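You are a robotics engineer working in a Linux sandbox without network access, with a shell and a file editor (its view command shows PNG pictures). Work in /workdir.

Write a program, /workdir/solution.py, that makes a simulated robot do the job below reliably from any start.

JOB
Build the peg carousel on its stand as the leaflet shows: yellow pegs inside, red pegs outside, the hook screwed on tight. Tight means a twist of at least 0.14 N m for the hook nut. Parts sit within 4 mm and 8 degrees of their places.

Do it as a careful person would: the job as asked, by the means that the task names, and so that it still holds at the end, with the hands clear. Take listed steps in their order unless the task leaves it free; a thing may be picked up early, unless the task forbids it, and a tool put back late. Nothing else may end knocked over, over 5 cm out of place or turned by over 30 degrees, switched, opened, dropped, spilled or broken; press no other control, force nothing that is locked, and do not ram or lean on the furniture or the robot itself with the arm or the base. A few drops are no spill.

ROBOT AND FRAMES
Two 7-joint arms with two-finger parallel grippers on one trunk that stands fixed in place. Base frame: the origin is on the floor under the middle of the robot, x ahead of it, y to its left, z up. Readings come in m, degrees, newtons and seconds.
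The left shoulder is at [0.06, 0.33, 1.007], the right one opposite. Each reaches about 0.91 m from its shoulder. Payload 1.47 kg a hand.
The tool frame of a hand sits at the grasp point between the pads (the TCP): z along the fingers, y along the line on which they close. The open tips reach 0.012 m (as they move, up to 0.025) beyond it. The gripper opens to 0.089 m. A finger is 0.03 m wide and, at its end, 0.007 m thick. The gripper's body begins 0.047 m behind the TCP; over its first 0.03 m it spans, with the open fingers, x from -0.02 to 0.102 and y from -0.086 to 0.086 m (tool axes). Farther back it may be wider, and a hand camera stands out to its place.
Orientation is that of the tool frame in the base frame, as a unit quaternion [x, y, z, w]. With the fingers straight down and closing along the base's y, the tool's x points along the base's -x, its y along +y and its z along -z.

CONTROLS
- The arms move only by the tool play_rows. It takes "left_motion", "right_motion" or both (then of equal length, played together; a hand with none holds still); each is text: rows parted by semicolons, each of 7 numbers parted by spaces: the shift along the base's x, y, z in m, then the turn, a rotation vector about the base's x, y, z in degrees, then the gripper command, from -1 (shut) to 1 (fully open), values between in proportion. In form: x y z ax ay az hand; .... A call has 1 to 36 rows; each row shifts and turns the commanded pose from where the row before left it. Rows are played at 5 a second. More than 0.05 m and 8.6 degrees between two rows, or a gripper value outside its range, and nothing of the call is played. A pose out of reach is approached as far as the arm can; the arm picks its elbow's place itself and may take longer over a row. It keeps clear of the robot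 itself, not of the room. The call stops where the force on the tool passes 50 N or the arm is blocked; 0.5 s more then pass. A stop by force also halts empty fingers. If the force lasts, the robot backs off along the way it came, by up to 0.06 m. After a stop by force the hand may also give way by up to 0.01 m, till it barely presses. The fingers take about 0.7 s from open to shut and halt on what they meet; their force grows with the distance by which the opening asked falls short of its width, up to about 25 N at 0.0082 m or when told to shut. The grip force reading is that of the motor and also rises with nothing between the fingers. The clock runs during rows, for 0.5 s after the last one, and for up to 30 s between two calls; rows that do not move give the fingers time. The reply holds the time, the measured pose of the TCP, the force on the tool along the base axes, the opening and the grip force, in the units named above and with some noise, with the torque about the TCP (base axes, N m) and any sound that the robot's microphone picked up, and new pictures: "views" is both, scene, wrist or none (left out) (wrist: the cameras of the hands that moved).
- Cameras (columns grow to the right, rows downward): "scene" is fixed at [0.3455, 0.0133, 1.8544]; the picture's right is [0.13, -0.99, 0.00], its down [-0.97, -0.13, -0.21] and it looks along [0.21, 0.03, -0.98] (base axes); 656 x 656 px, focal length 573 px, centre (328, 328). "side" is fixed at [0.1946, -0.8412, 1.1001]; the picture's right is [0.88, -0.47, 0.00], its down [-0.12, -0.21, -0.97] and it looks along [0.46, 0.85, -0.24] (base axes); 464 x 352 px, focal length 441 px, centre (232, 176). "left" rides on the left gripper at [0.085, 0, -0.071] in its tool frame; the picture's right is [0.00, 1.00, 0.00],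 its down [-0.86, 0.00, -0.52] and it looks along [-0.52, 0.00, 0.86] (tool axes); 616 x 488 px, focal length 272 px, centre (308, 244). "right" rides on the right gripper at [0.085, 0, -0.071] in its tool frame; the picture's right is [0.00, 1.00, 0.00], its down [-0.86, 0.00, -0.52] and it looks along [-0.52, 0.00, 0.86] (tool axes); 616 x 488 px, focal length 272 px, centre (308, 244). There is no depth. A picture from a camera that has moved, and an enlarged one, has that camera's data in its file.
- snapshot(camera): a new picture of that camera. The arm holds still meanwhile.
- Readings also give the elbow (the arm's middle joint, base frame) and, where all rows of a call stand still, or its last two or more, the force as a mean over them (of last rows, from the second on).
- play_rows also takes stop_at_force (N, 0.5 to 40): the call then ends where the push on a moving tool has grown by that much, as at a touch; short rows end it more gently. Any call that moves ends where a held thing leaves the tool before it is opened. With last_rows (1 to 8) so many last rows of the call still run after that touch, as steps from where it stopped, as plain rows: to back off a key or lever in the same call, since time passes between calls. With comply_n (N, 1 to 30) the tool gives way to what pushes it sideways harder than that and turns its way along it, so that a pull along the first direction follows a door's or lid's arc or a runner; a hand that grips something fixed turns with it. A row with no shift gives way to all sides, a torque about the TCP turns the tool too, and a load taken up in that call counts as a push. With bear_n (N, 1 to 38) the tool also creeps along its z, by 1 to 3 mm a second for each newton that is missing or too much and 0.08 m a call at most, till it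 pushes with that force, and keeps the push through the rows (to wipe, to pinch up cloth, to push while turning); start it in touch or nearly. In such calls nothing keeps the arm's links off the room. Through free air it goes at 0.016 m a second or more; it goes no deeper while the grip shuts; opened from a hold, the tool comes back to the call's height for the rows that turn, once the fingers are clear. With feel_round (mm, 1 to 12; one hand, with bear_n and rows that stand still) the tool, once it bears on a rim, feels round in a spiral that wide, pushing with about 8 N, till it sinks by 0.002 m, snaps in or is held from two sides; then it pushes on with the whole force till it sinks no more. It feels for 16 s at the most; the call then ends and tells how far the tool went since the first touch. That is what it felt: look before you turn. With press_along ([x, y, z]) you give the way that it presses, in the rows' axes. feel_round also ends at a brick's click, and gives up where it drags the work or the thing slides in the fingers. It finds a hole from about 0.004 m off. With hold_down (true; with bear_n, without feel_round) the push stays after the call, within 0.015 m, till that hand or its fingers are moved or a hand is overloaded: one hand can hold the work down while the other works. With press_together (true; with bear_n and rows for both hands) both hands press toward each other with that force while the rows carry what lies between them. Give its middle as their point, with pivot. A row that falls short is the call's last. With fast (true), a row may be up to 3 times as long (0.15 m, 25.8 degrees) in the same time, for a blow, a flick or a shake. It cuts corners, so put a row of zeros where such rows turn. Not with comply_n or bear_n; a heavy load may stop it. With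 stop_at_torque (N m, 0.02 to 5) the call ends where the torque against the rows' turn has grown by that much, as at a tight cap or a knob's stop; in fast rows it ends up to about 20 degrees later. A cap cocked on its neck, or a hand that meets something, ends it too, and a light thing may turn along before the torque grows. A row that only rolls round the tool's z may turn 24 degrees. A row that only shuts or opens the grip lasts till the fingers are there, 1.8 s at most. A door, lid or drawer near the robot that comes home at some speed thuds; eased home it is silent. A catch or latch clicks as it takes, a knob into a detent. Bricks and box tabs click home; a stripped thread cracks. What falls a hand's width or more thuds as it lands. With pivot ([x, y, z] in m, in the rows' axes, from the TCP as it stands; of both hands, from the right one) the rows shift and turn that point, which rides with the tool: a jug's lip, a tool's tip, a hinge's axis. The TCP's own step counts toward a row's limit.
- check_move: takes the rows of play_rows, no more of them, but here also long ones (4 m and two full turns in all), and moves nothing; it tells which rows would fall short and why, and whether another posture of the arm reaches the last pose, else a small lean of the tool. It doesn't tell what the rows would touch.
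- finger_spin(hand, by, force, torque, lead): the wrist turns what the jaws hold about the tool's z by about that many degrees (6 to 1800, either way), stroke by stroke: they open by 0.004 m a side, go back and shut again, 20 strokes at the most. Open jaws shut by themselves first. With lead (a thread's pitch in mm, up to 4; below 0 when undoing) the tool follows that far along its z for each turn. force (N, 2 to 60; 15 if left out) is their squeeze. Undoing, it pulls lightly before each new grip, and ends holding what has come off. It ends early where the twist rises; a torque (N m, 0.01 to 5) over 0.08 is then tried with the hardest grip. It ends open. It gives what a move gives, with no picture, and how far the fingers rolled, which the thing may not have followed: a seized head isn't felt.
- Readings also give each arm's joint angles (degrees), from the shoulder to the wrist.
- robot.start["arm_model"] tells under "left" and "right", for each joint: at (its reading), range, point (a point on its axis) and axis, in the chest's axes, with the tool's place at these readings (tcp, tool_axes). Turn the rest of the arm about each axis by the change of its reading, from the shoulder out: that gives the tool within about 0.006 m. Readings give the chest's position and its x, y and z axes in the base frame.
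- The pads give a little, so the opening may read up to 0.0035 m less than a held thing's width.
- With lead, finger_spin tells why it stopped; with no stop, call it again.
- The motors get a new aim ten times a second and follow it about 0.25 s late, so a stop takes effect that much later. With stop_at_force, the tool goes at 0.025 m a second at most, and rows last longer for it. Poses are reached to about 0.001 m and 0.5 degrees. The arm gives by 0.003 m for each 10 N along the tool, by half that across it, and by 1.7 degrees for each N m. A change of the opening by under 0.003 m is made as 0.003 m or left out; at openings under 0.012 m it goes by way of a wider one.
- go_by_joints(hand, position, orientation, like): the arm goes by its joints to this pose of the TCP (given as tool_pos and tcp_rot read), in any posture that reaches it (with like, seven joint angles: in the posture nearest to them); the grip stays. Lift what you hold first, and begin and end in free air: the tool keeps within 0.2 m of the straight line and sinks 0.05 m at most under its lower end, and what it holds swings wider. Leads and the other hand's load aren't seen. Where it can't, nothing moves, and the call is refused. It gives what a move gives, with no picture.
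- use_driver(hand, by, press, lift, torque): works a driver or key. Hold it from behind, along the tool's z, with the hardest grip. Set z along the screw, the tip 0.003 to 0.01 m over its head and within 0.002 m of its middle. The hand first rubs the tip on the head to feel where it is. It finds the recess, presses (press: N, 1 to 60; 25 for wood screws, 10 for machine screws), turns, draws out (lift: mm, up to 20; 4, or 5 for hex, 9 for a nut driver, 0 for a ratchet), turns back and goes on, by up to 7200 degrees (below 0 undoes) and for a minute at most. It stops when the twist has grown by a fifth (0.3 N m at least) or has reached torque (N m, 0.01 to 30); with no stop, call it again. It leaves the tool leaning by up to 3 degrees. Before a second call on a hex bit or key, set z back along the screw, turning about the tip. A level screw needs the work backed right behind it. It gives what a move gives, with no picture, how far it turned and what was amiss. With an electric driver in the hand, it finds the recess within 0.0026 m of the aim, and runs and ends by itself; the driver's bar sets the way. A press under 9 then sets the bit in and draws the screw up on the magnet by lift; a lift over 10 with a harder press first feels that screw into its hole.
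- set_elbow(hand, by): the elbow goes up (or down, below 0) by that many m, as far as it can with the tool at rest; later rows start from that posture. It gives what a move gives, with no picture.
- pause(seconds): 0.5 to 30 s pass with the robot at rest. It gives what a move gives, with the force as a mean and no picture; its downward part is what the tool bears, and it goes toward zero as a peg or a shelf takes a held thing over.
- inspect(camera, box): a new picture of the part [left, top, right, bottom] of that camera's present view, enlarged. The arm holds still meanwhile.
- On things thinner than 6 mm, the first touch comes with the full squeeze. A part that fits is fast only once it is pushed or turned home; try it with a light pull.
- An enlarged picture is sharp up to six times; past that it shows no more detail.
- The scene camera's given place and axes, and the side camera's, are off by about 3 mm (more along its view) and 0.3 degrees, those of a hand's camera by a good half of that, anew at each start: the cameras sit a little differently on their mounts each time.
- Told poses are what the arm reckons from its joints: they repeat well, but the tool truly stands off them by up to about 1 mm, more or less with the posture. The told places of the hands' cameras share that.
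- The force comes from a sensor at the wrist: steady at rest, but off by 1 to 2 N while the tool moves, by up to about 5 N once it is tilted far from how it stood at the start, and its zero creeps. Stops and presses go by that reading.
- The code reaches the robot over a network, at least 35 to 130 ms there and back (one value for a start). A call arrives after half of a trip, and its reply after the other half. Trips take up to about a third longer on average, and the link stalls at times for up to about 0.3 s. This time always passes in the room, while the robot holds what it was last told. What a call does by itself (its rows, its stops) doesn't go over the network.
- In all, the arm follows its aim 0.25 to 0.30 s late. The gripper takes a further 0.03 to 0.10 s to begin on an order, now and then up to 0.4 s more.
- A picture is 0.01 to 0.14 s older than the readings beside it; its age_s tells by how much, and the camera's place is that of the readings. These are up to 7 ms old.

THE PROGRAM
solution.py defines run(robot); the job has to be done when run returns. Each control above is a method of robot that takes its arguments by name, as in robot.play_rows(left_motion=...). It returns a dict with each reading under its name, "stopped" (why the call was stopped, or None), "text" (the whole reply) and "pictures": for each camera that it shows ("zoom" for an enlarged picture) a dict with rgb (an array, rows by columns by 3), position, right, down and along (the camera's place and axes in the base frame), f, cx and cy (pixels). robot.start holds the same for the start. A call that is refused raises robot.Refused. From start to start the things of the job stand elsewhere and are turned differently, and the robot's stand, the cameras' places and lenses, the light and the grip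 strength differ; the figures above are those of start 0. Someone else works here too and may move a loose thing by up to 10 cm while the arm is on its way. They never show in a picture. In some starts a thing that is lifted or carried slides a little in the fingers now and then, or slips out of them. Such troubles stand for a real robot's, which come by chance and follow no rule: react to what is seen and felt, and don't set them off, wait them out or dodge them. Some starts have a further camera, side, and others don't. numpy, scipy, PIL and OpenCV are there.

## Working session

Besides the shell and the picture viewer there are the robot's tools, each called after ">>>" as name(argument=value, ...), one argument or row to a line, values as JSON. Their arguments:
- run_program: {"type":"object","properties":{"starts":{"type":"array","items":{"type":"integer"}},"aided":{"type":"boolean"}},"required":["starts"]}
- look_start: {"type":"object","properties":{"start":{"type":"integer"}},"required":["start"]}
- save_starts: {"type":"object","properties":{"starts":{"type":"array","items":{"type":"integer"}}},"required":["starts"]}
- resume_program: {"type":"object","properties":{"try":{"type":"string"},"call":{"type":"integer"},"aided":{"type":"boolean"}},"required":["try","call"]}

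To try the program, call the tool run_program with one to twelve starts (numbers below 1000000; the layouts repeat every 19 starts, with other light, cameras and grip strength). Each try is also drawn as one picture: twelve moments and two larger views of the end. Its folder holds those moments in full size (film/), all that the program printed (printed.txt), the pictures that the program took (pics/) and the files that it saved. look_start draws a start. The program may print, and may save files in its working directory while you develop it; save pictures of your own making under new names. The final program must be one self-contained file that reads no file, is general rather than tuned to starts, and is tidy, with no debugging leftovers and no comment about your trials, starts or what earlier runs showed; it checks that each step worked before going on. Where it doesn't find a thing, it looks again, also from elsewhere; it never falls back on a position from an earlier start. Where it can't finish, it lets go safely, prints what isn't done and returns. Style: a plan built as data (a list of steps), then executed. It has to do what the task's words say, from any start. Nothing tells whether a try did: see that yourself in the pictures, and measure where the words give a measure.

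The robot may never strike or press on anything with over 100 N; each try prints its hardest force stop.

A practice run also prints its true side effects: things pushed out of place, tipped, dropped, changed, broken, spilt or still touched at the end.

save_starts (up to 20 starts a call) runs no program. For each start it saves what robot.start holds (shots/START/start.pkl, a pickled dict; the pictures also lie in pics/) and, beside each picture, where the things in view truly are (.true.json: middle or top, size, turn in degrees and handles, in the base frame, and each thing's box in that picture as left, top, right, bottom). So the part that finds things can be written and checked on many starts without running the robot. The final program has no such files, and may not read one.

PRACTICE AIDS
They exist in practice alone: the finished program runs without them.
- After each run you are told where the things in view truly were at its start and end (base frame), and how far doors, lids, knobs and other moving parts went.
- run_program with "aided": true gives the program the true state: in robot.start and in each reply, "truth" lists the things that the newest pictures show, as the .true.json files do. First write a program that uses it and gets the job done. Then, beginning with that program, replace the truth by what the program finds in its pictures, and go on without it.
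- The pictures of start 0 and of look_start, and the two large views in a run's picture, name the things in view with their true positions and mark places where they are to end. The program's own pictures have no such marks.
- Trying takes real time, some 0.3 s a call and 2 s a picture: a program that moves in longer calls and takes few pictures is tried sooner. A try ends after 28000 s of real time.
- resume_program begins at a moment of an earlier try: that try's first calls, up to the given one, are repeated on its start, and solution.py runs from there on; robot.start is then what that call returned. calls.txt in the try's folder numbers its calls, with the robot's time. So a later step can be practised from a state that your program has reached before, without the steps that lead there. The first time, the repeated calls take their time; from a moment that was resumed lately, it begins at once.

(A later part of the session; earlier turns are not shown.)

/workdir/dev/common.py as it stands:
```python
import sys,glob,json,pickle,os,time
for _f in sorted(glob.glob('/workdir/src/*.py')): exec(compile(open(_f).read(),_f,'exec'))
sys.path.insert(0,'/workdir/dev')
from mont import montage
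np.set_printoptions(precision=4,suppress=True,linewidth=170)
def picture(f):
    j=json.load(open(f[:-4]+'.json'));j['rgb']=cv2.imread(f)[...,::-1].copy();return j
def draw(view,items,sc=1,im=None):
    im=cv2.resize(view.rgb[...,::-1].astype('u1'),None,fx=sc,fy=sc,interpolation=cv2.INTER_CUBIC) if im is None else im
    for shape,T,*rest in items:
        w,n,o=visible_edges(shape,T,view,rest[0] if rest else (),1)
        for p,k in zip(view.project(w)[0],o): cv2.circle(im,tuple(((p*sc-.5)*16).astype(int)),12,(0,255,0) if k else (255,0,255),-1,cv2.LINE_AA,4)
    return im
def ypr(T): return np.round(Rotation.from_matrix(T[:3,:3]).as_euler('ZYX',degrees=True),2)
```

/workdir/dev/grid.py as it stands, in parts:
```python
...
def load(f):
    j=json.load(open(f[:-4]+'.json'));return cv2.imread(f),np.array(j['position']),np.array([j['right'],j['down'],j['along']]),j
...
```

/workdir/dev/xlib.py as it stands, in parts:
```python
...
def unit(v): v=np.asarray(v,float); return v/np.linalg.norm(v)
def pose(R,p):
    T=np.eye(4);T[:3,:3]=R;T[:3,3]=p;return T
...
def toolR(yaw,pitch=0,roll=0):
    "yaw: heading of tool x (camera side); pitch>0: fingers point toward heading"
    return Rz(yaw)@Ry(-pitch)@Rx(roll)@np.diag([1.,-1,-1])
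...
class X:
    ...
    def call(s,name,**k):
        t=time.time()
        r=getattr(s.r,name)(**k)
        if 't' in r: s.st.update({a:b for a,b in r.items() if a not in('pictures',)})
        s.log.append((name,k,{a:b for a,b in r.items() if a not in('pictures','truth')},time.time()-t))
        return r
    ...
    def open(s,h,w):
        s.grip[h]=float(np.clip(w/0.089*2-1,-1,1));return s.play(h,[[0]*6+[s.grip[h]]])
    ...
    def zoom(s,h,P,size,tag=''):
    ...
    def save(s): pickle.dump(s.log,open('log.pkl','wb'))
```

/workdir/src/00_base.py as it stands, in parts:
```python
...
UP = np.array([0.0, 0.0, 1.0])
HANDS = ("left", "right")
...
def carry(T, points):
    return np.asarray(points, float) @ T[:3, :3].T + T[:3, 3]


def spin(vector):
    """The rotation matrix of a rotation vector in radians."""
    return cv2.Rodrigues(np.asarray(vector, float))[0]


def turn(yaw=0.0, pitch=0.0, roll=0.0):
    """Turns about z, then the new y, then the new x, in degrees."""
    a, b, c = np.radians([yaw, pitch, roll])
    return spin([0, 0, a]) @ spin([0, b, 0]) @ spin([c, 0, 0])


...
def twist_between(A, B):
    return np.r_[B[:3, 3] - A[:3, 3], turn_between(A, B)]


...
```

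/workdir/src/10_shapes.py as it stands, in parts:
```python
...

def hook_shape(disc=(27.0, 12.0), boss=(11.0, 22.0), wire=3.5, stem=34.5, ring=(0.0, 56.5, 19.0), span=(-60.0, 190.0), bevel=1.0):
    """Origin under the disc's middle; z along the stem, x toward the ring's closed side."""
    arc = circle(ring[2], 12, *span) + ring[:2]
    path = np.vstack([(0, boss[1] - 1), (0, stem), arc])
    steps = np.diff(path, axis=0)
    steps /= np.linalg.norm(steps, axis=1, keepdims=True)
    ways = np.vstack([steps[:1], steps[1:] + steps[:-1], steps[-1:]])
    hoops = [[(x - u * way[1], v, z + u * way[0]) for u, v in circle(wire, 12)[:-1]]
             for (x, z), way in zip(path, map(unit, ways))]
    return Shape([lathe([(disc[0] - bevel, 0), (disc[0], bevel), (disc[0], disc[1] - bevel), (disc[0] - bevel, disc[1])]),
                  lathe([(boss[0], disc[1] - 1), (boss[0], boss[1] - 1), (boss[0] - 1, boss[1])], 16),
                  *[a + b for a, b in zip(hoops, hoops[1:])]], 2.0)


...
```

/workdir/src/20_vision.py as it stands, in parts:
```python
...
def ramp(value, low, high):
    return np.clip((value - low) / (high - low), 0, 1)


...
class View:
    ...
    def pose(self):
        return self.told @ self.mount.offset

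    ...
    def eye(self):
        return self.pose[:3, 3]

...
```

View /workdir/dev/m0.png

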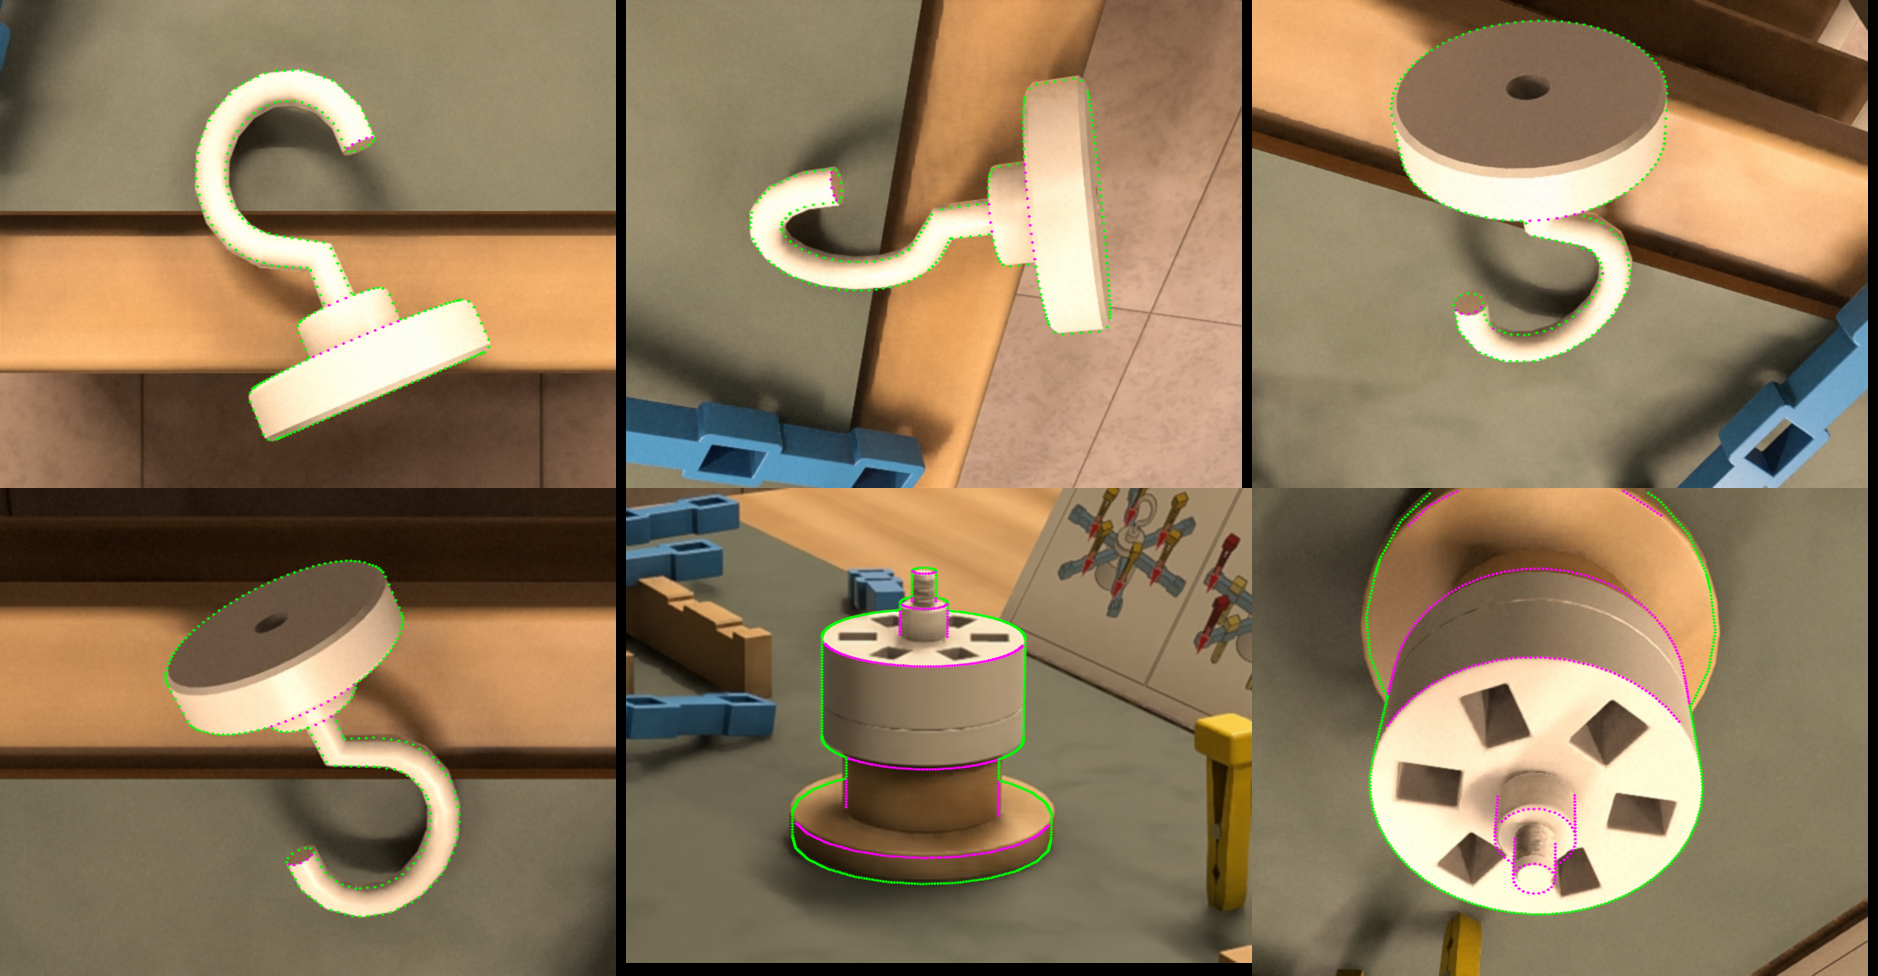

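View /workdir/dev/m1.png

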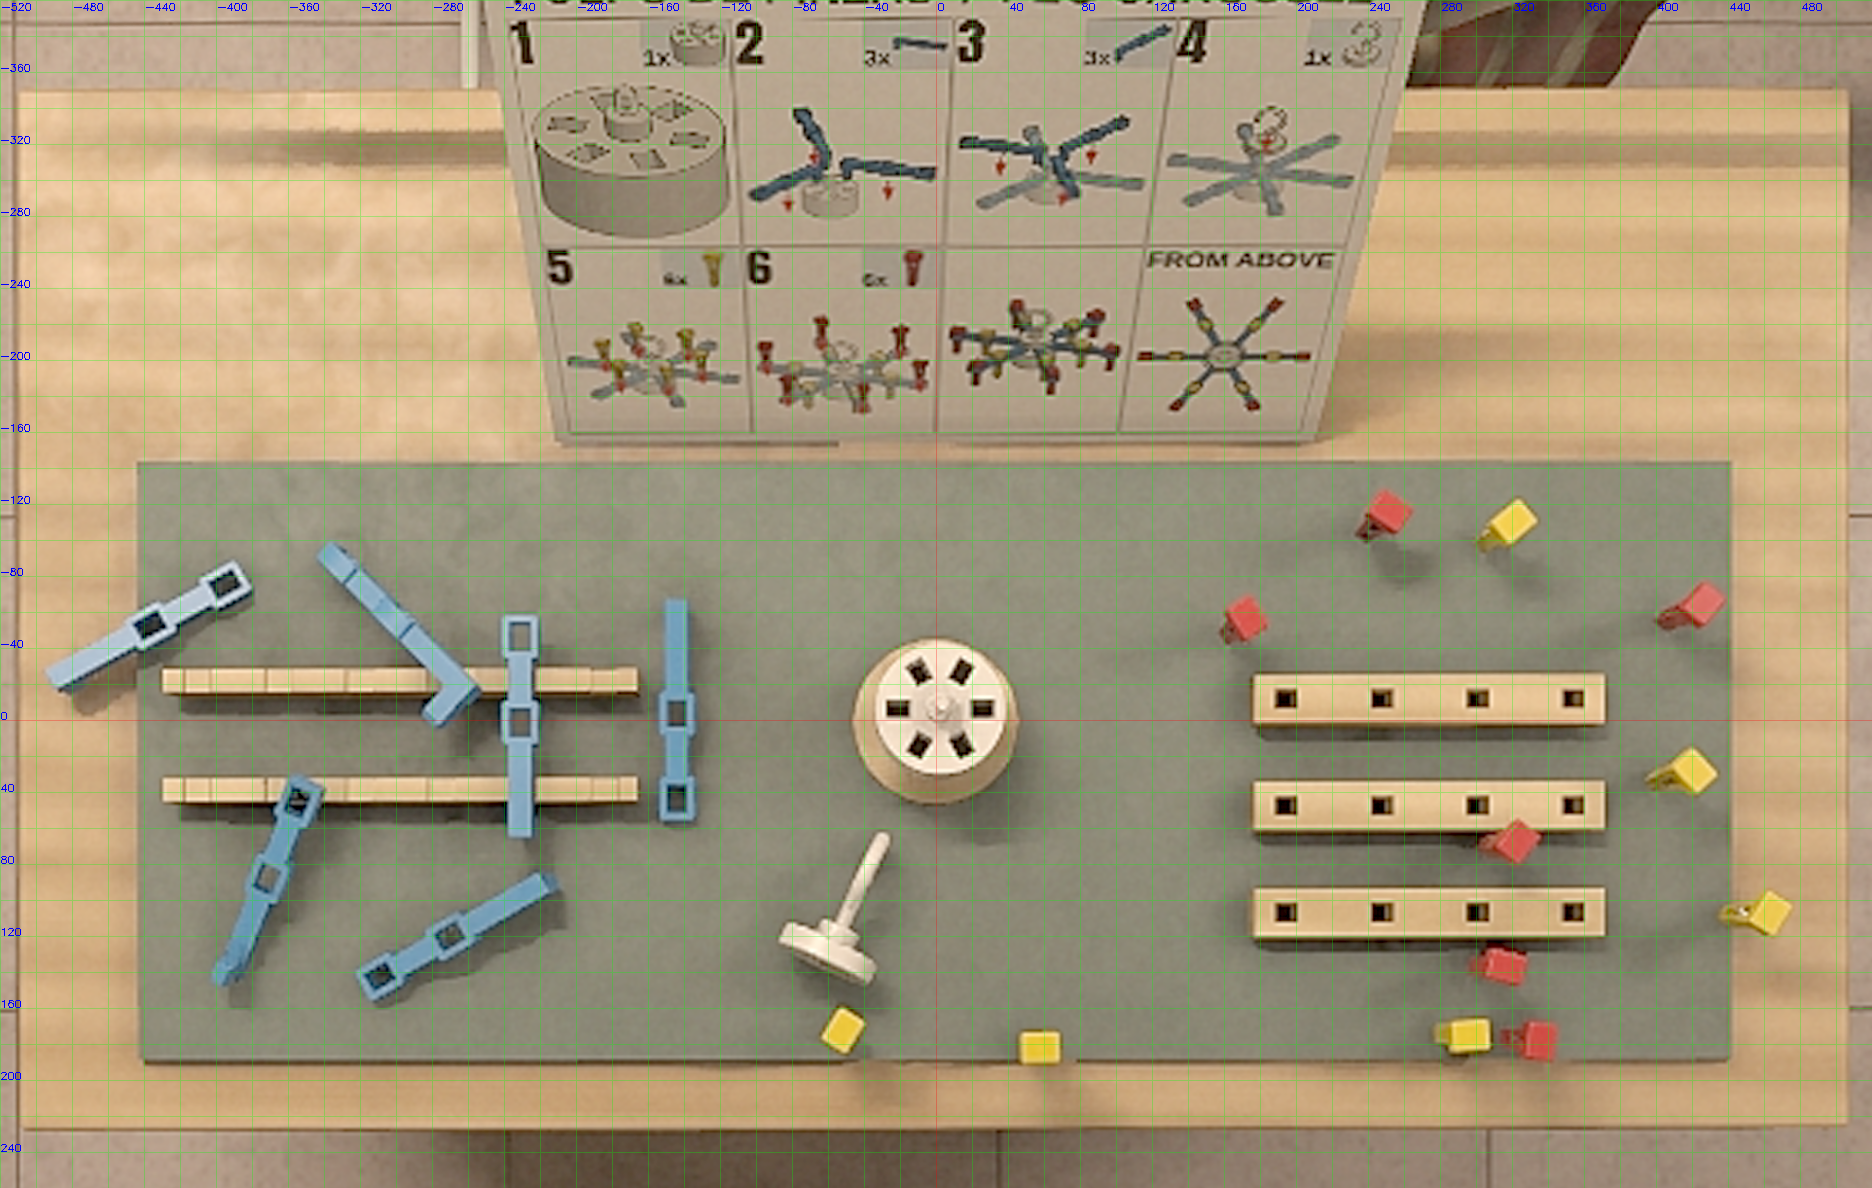

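```bash
cd /workdir; ls runs/005_start0/film; tail -3 runs/005_start0/calls.txt; python3 - <<'E'
p='src/10_shapes.py';s=open(p).read()
s=s.replace("span=(-60.0, 190.0), bevel=1.0","span=(-60.0, 190.5), bevel=1.2")
open(p,'w').write(s)
E
cat > src/30_kinematics.py <<'E'


# ---------------------------------------------------------------- the robot's arms

def about(axis, angle, vector):
    """Vectors turned about axes that are square to them; all three may be arrays."""
    return vector * np.cos(angle)[..., None] + np.cross(axis, vector) * np.sin(angle)[..., None]


def dot(a, b):
    return (a * b).sum(-1)


def units(v):
    return v / np.maximum(np.linalg.norm(v, axis=-1, keepdims=True), 1e-9)


class Chain:
    """One arm's kinematics, with its joint axes as they lie when all readings are zero."""

    SWIVELS = np.radians([15, 0, 30, 45, -15, 60])

    def __init__(self, model, chest):
        self.points, self.axes = np.array(model["point"]), units(np.array(model["axis"]))
        links = self.links(-np.array(model["at"]))
        self.tool = chest @ links[-1] @ pose(np.array(model["tool_axes"]).T, model["tcp"])
        self.points = np.array([carry(chest @ T, p) for T, p in zip(links, self.points)])
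        self.axes = np.array([(chest @ T)[:3, :3] @ a for T, a in zip(links, self.axes)])
        self.sense = np.sign(self.axes.sum(1))
        self.shoulder, self.elbow, self.wrist = self.points[[0, 3, 4]]
        self.range = np.array(model["range"])

    def links(self, joints):
        """How each link is moved away from where it lies with all readings zero."""
        T, moves = np.eye(4), []
        for point, axis, angle in zip(self.points, self.axes, np.radians(joints)):
            R = spin(axis * angle)
            T = T @ pose(R, point - R @ point)
            moves.append(T)
        return moves

    def forward(self, joints):
        return self.links(joints)[-1] @ self.tool

    def solve(self, tools, bend=42.0):
        """Elbow-up joint angles for tool poses (n, 4, 4), and how awkward each is (inf: out of reach)."""
        upper, fore, hand = self.elbow - self.shoulder, self.wrist - self.elbow, self.tool[:3, 3] - self.wrist
        a, b = np.linalg.norm(upper), np.linalg.norm(fore)
        slant_a, slant_b = np.arctan2(upper[0], upper[2]), np.arctan2(fore[0], fore[2])
        z, tcp = tools[:, None, :3, 2], tools[:, None, :3, 3]
        swivel = -np.sign(self.shoulder[1]) * self.SWIVELS * np.ones((len(tools), 1))
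        y5 = units(np.cross(tcp - hand[2] * z - self.shoulder, z)) * np.ones((len(self.SWIVELS), 1))
        for _ in range(12):
            before = y5
            line = tcp - hand[0] * np.cross(y5, z) - hand[2] * z - self.shoulder
            fold = np.arccos(np.clip((dot(line, line) - a * a - b * b) / (2 * a * b), -1, 1))
            line = units(line)
            y3 = about(line, swivel, units(np.cross(UP, line)))
            z3 = about(y3, -slant_a - np.arctan2(b * np.sin(fold), a + b * np.cos(fold)), line)
            q4 = fold + slant_a - slant_b
            z4 = about(y3, q4, z3)
            y5 = units(y5 + 2 * units(np.cross(z4, z)))
        flip = np.where(np.cross(y3, z3)[..., 2] > 0, -1, 1)
        q1 = np.arctan2(flip * z3[..., 1], flip * z3[..., 0])
        q2 = flip * np.arccos(np.clip(z3[..., 2], -1, 1))
        y2 = np.stack([-np.sin(q1), np.cos(q1), 0 * q1], -1)
        q3, q5, q6, q7 = (np.arctan2(dot(np.cross(u, v), axis), dot(u, v)) for u, v, axis in (
            (y2, y3, z3), (y3, y5, z4), (z4, z, y5), (y5, -tools[:, None, :3, 1], z)))
        joints = np.degrees(np.stack([q1, q2, q3, q4, q5, q6, q7], -1)) * self.sense
        q4, q5, q6, q7 = np.moveaxis(abs(joints[..., 3:]), -1, 0)
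        awkward = (abs(self.SWIVELS - self.SWIVELS[0]) + ramp(q4, 60, 35) + ramp(q4, 140, 160) + ramp(q5, 70, 130)
                   + 2 * ramp(q6, 40, 12) + ramp(q6, 120, 160) + 1.5 * ramp(q7, 135, 170))
        within = ((joints > self.range[:, 0] + 12) & (joints < self.range[:, 1] - 12)).all(-1)
        awkward[~within | (q4 < bend) | (q4 > 158) | (joints[..., 5] < 14) | (dot(before, y5) < 0.9998)] = np.inf
        rows, best = np.arange(len(tools)), awkward.argmin(1)
        return joints[rows, best], awkward[rows, best]
E
cat > dev/t_kin.py <<'E'
exec(open('/workdir/dev/common.py').read())
d=pickle.load(open('shots/0/start.pkl','rb'))
rng=np.random.default_rng(0)
for h in HANDS:
    C=Chain(d['arm_model'][h],pose(np.array(d['chest axes']).T,d['chest position']))
    print(C.forward(d[h+'_joint angles'])[:3,3],d[h+'_tool_pos'],C.sense)
    Ts=np.array([pose(turn(rng.uniform(0,360),rng.uniform(-45,45))@np.diag([1.,-1,-1]),[rng.uniform(.4,.8),rng.uniform(-.3,.3),rng.uniform(.77,1.0)]) for _ in range(2000)])
    t=time.time();q,a=C.solve(Ts);t=time.time()-t;ok=np.isfinite(a)
    e=np.array([twist_between(C.forward(x),T) for x,T in zip(q[ok],Ts[ok])])
    print(t,ok.mean(),np.abs(e).max(0),np.percentile(np.abs(e),90,axis=0));print(q[ok][:4].round(),a[ok][:4]);print(C.forward(q[ok][0])[:3,3],carry(C.links(q[ok][0])[2],C.elbow))
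    t=time.time();C.solve(Ts[:1]);print(time.time()-t)
E
python3 dev/t_kin.py
cat > dev/x3.py <<'E'
def run(robot):
    x=X(robot)
    try: go(x)
    finally: x.save()
def go(x):
    d=x.r.start
    C={h:Chain(d['arm_model'][h],pose(np.array(d['chest axes']).T,d['chest position'])) for h in HANDS}
    def gj(h,T):
        q,a=C[h].solve(T[None]);t=x.st['t']
        try: r=x.call('go_by_joints',hand=h,position=list(T[:3,3]),orientation=list(Rot.from_matrix(T[:3,:3]).as_quat()),like=list(q[0]))
        except x.r.Refused as e: print('refused',e);return
        print(h,'dt %.1f'%(r['t']-t),'like',q[0].round(1),a,'got',r[h+'_joint angles'],(x.T(h)[:3,3]-T[:3,3]).round(4),'fk',(C[h].forward(r[h+'_joint angles'])[:3,3]-x.T(h)[:3,3]).round(4),r['stopped'],[k for k in r if k.split('_')[0] not in('left','right','t','chest position','chest axes','pictures','text','stopped')])
    gj('right',pose(toolR(0),[.3,-.52,1.05]))
    gj('left',pose(toolR(0),[.6,.45,.95]))
    gj('left',pose(toolR(-130,10),[.62,-.1,.95]))
    gj('left',pose(toolR(-130,10),[.62,-.1,.97]))
    gj('left',pose(toolR(-130,10),[.55,.05,.97]))
    x.open('left',.012);x.open('right',.025)
    P=np.array([.5,0,.97])
    A=pose(toolR(-90,45),P);B=pose(toolR(90,45),P)
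    gj('left',A@pose(np.eye(3),[0,0,-.025]))
    gj('right',B@pose(np.eye(3),[0,0,-.13]))
    for back in (.09,.07,.06,.05,.045,.04,.035,.03):
        dd=(B@pose(np.eye(3),[0,0,-back]))[:3,3]-x.T('right')[:3,3]
        r=x.call('check_move',right_motion='%f %f %f 0 0 0 %f'%(*dd,x.grip['right']));print(back,r['text'])
    for back in (.09,.07,.06,.05,.045):
        r=x.go('right',B@pose(np.eye(3),[0,0,-back]));print(r['text'].split('\n')[0],r['right_contact_force'],[k for k in r if k.split('_')[0] not in('left','right','t','chest position','chest axes','pictures','text','stopped')])
    x.call('snapshot',camera='right');x.zoom('side',P,.3)
E
cat src/00_base.py src/10_shapes.py src/20_vision.py src/30_kinematics.py dev/xlib.py dev/x3.py | sed 's/^def pose(R,p):/def pose_(R,p):/' > solution.py
```

```text
00_0s.png
01_0s.png
02_6s.png
03_6s.png
04_11s.png
05_11s.png
06_17s.png
07_17s.png
08_26s.png
09_26s.png
10_28s.png
11_28s.png
30 21.6 s inspect
31 25.5 s go_by_joints
32 28.5 s go_by_joints
[0.4293 0.1734 1.0612] [0.429, 0.1729, 1.0609] [-1.  1. -1.  1. -1.  1. -1.]
0.04899477958679199 0.5945 [0.0002 0.0002 0.0001 0.0001 0.0002 0.0003] [0.0001 0.0002 0.0001 0.0001 0.0002 0.0002]
[[ 47.  54.  18.  42.   6.  79. -75.]
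 [ 21.  59.  18.  52.  19.  70.  87.]
 [ -3.  28.  33. 103. -60.  38.  78.]
 [ 30.  43. -22.  81.  69.  33. 104.]] [0.705  0.3161 0.1353 1.0299]
[ 0.4165 -0.29    0.957 ] [0.2319 0.1248 1.1372]
0.002705097198486328
[ 0.3714 -0.1241  1.0765] [0.3713, -0.1245, 1.0762] [1. 1. 1. 1. 1. 1. 1.]
0.045255422592163086 0.5925 [0.0001 0.0001 0.0001 0.0001 0.0001 0.0001] [0.0001 0.0001 0.     0.0001 0.0001 0.0001]
[[  25.   64.   34.   53.  -63.   37. -133.]
 [ -15.   41.   79.   93.  -47.   71. -149.]
 [  12.   45.   20.   48.  -25.   90.  100.]
 [  -8.   28.   32.  100.  -43.   82.  -39.]] [0.7415 1.1156 0.4766 0.    ]
[0.7065 0.1998 0.901 ] [ 0.3035 -0.185   1.0983]
0.0024137496948242188
```

>>> run_program(
  starts=[0],
)

```text
start 0: the program ran to its end; ended at 22 s after 24 calls; force stops 0; side effects: none; picture: runs/006_start0/film.png
truly, at the start (base frame, m): carousel arm middle [0.788, 0.211, 0.756], turned 65.0 degrees; hanging peg middle [0.485, -0.372, 0.77], turned -31.0 degrees; hanging peg middle [0.663, -0.309, 0.779], turned 42.0 degrees; carousel arm middle [0.531, 0.239, 0.754], turned 161.0 degrees; hanging peg middle [0.718, -0.161, 0.779], turned -52.0 degrees; hanging peg middle [0.737, -0.261, 0.779], turned 159.0 degrees; carousel arm middle [0.712, 0.311, 0.771], turned 6.0 degrees; hanging peg middle [0.62, -0.43, 0.779], turned -54.0 degrees; hanging peg middle [0.523, -0.034, 0.779], turned 48.0 degrees; carousel arm middle [0.675, 0.258, 0.768], turned 0.0 degrees; hanging peg middle [0.58, -0.419, 0.779], turned -84.0 degrees; hanging peg middle [0.542, -0.294, 0.779], turned 74.0 degrees; carousel arm middle [0.613, 0.421, 0.756], turned 172.0 degrees; hanging peg middle [0.732, -0.113, 0.779], turned 92.0 degrees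; hanging peg middle [0.744, -0.329, 0.779], turned -150.0 degrees; carousel arm middle [0.626, 0.107, 0.756], turned 12.0 degrees
truly, at the end (base frame, m): carousel arm middle [0.788, 0.211, 0.756], turned 65.0 degrees; hanging peg middle [0.485, -0.372, 0.77], turned -31.0 degrees; hanging peg middle [0.663, -0.309, 0.779], turned 42.0 degrees; carousel arm middle [0.531, 0.239, 0.754], turned 161.0 degrees; hanging peg middle [0.718, -0.161, 0.779], turned -52.0 degrees; hanging peg middle [0.737, -0.261, 0.779], turned 159.0 degrees; carousel arm middle [0.712, 0.311, 0.771], turned 6.0 degrees; hanging peg middle [0.62, -0.43, 0.779], turned -54.0 degrees; hanging peg middle [0.523, -0.034, 0.779], turned 48.0 degrees; carousel arm middle [0.675, 0.258, 0.768], turned 0.0 degrees; hanging peg middle [0.58, -0.419, 0.779], turned -84.0 degrees; hanging peg middle [0.542, -0.294, 0.779], turned 74.0 degrees; carousel arm middle [0.613, 0.421, 0.756], turned 172.0 degrees; hanging peg middle [0.732, -0.113, 0.779], turned 92.0 degrees; hanging peg middle [0.744, -0.329, 0.779], turned -150.0 degrees; carousel arm middle [0.626, 0.107, 0.756], turned 12.0 degrees
right dt 3.0 like [-16.7 -35.8 -16.  133.7  -9.4  81.1 -28.4] [0.] got [-16.5, -36.1, -16.4, 133.9, -9.5, 80.9, -28.1] [-0.0008 -0.0004 -0.0004] fk [ 0.0004 -0.0002  0.0004] None []
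left dt 3.6 like [-48.1  21.2  41.6  98.2 -15.2  66.4  -2.3] [0.] got [-45.9, 20.5, 38.9, 98.4, -14.0, 65.9, -3.3] [-0.0002  0.0001 -0.0003] fk [ 0.0004 -0.0004  0.0001] None []
refused it found no way there; nothing moved
refused it found no way there; nothing moved
left dt 3.0 like [ -3.6  23.7  36.4  90.6  -4.2  71.7 -98. ] [0.] got [-3.3, 23.8, 36.2, 90.4, -4.3, 71.7, -98.0] [ 0.0006 -0.0003 -0.0003] fk [-0.0001 -0.0002  0.0001] None []
left dt 1.9 like [-55.9  14.   83.  122.4  40.8  42.7 -93.1] [0.] got [-56.1, 14.0, 83.3, 122.5, 40.4, 42.4, -92.7] [-0.0002 -0.0001  0.    ] fk [ 0.0005  0.0003 -0.0001] None []
right dt 2.6 like [ 81.4 -14.1 -64.1 119.1  36.1  58.2 -90.5] [0.] got [79.0, -13.0, -62.1, 118.9, 37.1, 58.8, -91.0] [ 0.0001  0.0002 -0.    ] fk [ 0.0001 -0.0002  0.0001] None []
0.09 every row is in reach
0.07 every row is in reach
0.06 every row is in reach
0.05 every row is in reach
0.045 every row is in reach
0.04 every row is in reach
0.035 every row is in reach
0.03 every row is in reach
right at [ 0.4998 -0.064   1.0335] err mm [-0.2 -0.4 -0.1] deg 0.24 [82.9, -7.3, -64.6, 120.4, 44.8, 56.2, -96.3] t 18.4 real 16
t: 18.4 [0.2, -0.7, 0.4] ["right joints allow a turn about the tool's z of"]
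right at [ 0.4998 -0.0498  1.0194] err mm [-0.2 -0.3 -0.1] deg 0.24 [84.2, -3.5, -65.3, 120.6, 49.6, 55.7, -99.0] t 19.3 real 16
t: 19.3 [0.3, -0.2, 0.2] ["right joints allow a turn about the tool's z of"]
right at [ 0.5007 -0.0421  1.013 ] err mm [0.7 0.3 0.6] deg 0.37 [84.4, -0.5, -65.7, 120.0, 52.7, 56.8, -100.3] t 20.3 real 17
t: 20.3 [0.3, 0.0, 0.1] ["right joints allow a turn about the tool's z of"]
right at [ 0.4998 -0.0352  1.0051] err mm [-0.2  0.2 -0.3] deg 0.46 [84.7, 0.7, -65.1, 120.5, 54.2, 55.6, -101.4] t 21.1 real 18
t: 21.1 [0.2, -0.6, 0.0] ["right joints allow a turn about the tool's z of"]
right at [ 0.4997 -0.0318  1.0023] err mm [-0.3  0.   0.5] deg 0.34 [84.3, 2.2, -65.0, 120.2, 56.2, 56.7, -102.2] t 21.9 real 19
t: 21.9 [0.3, -0.1, 0.3] ["right joints allow a turn about the tool's z of"]
pic 1  side [69, 57, 265, 206]
```

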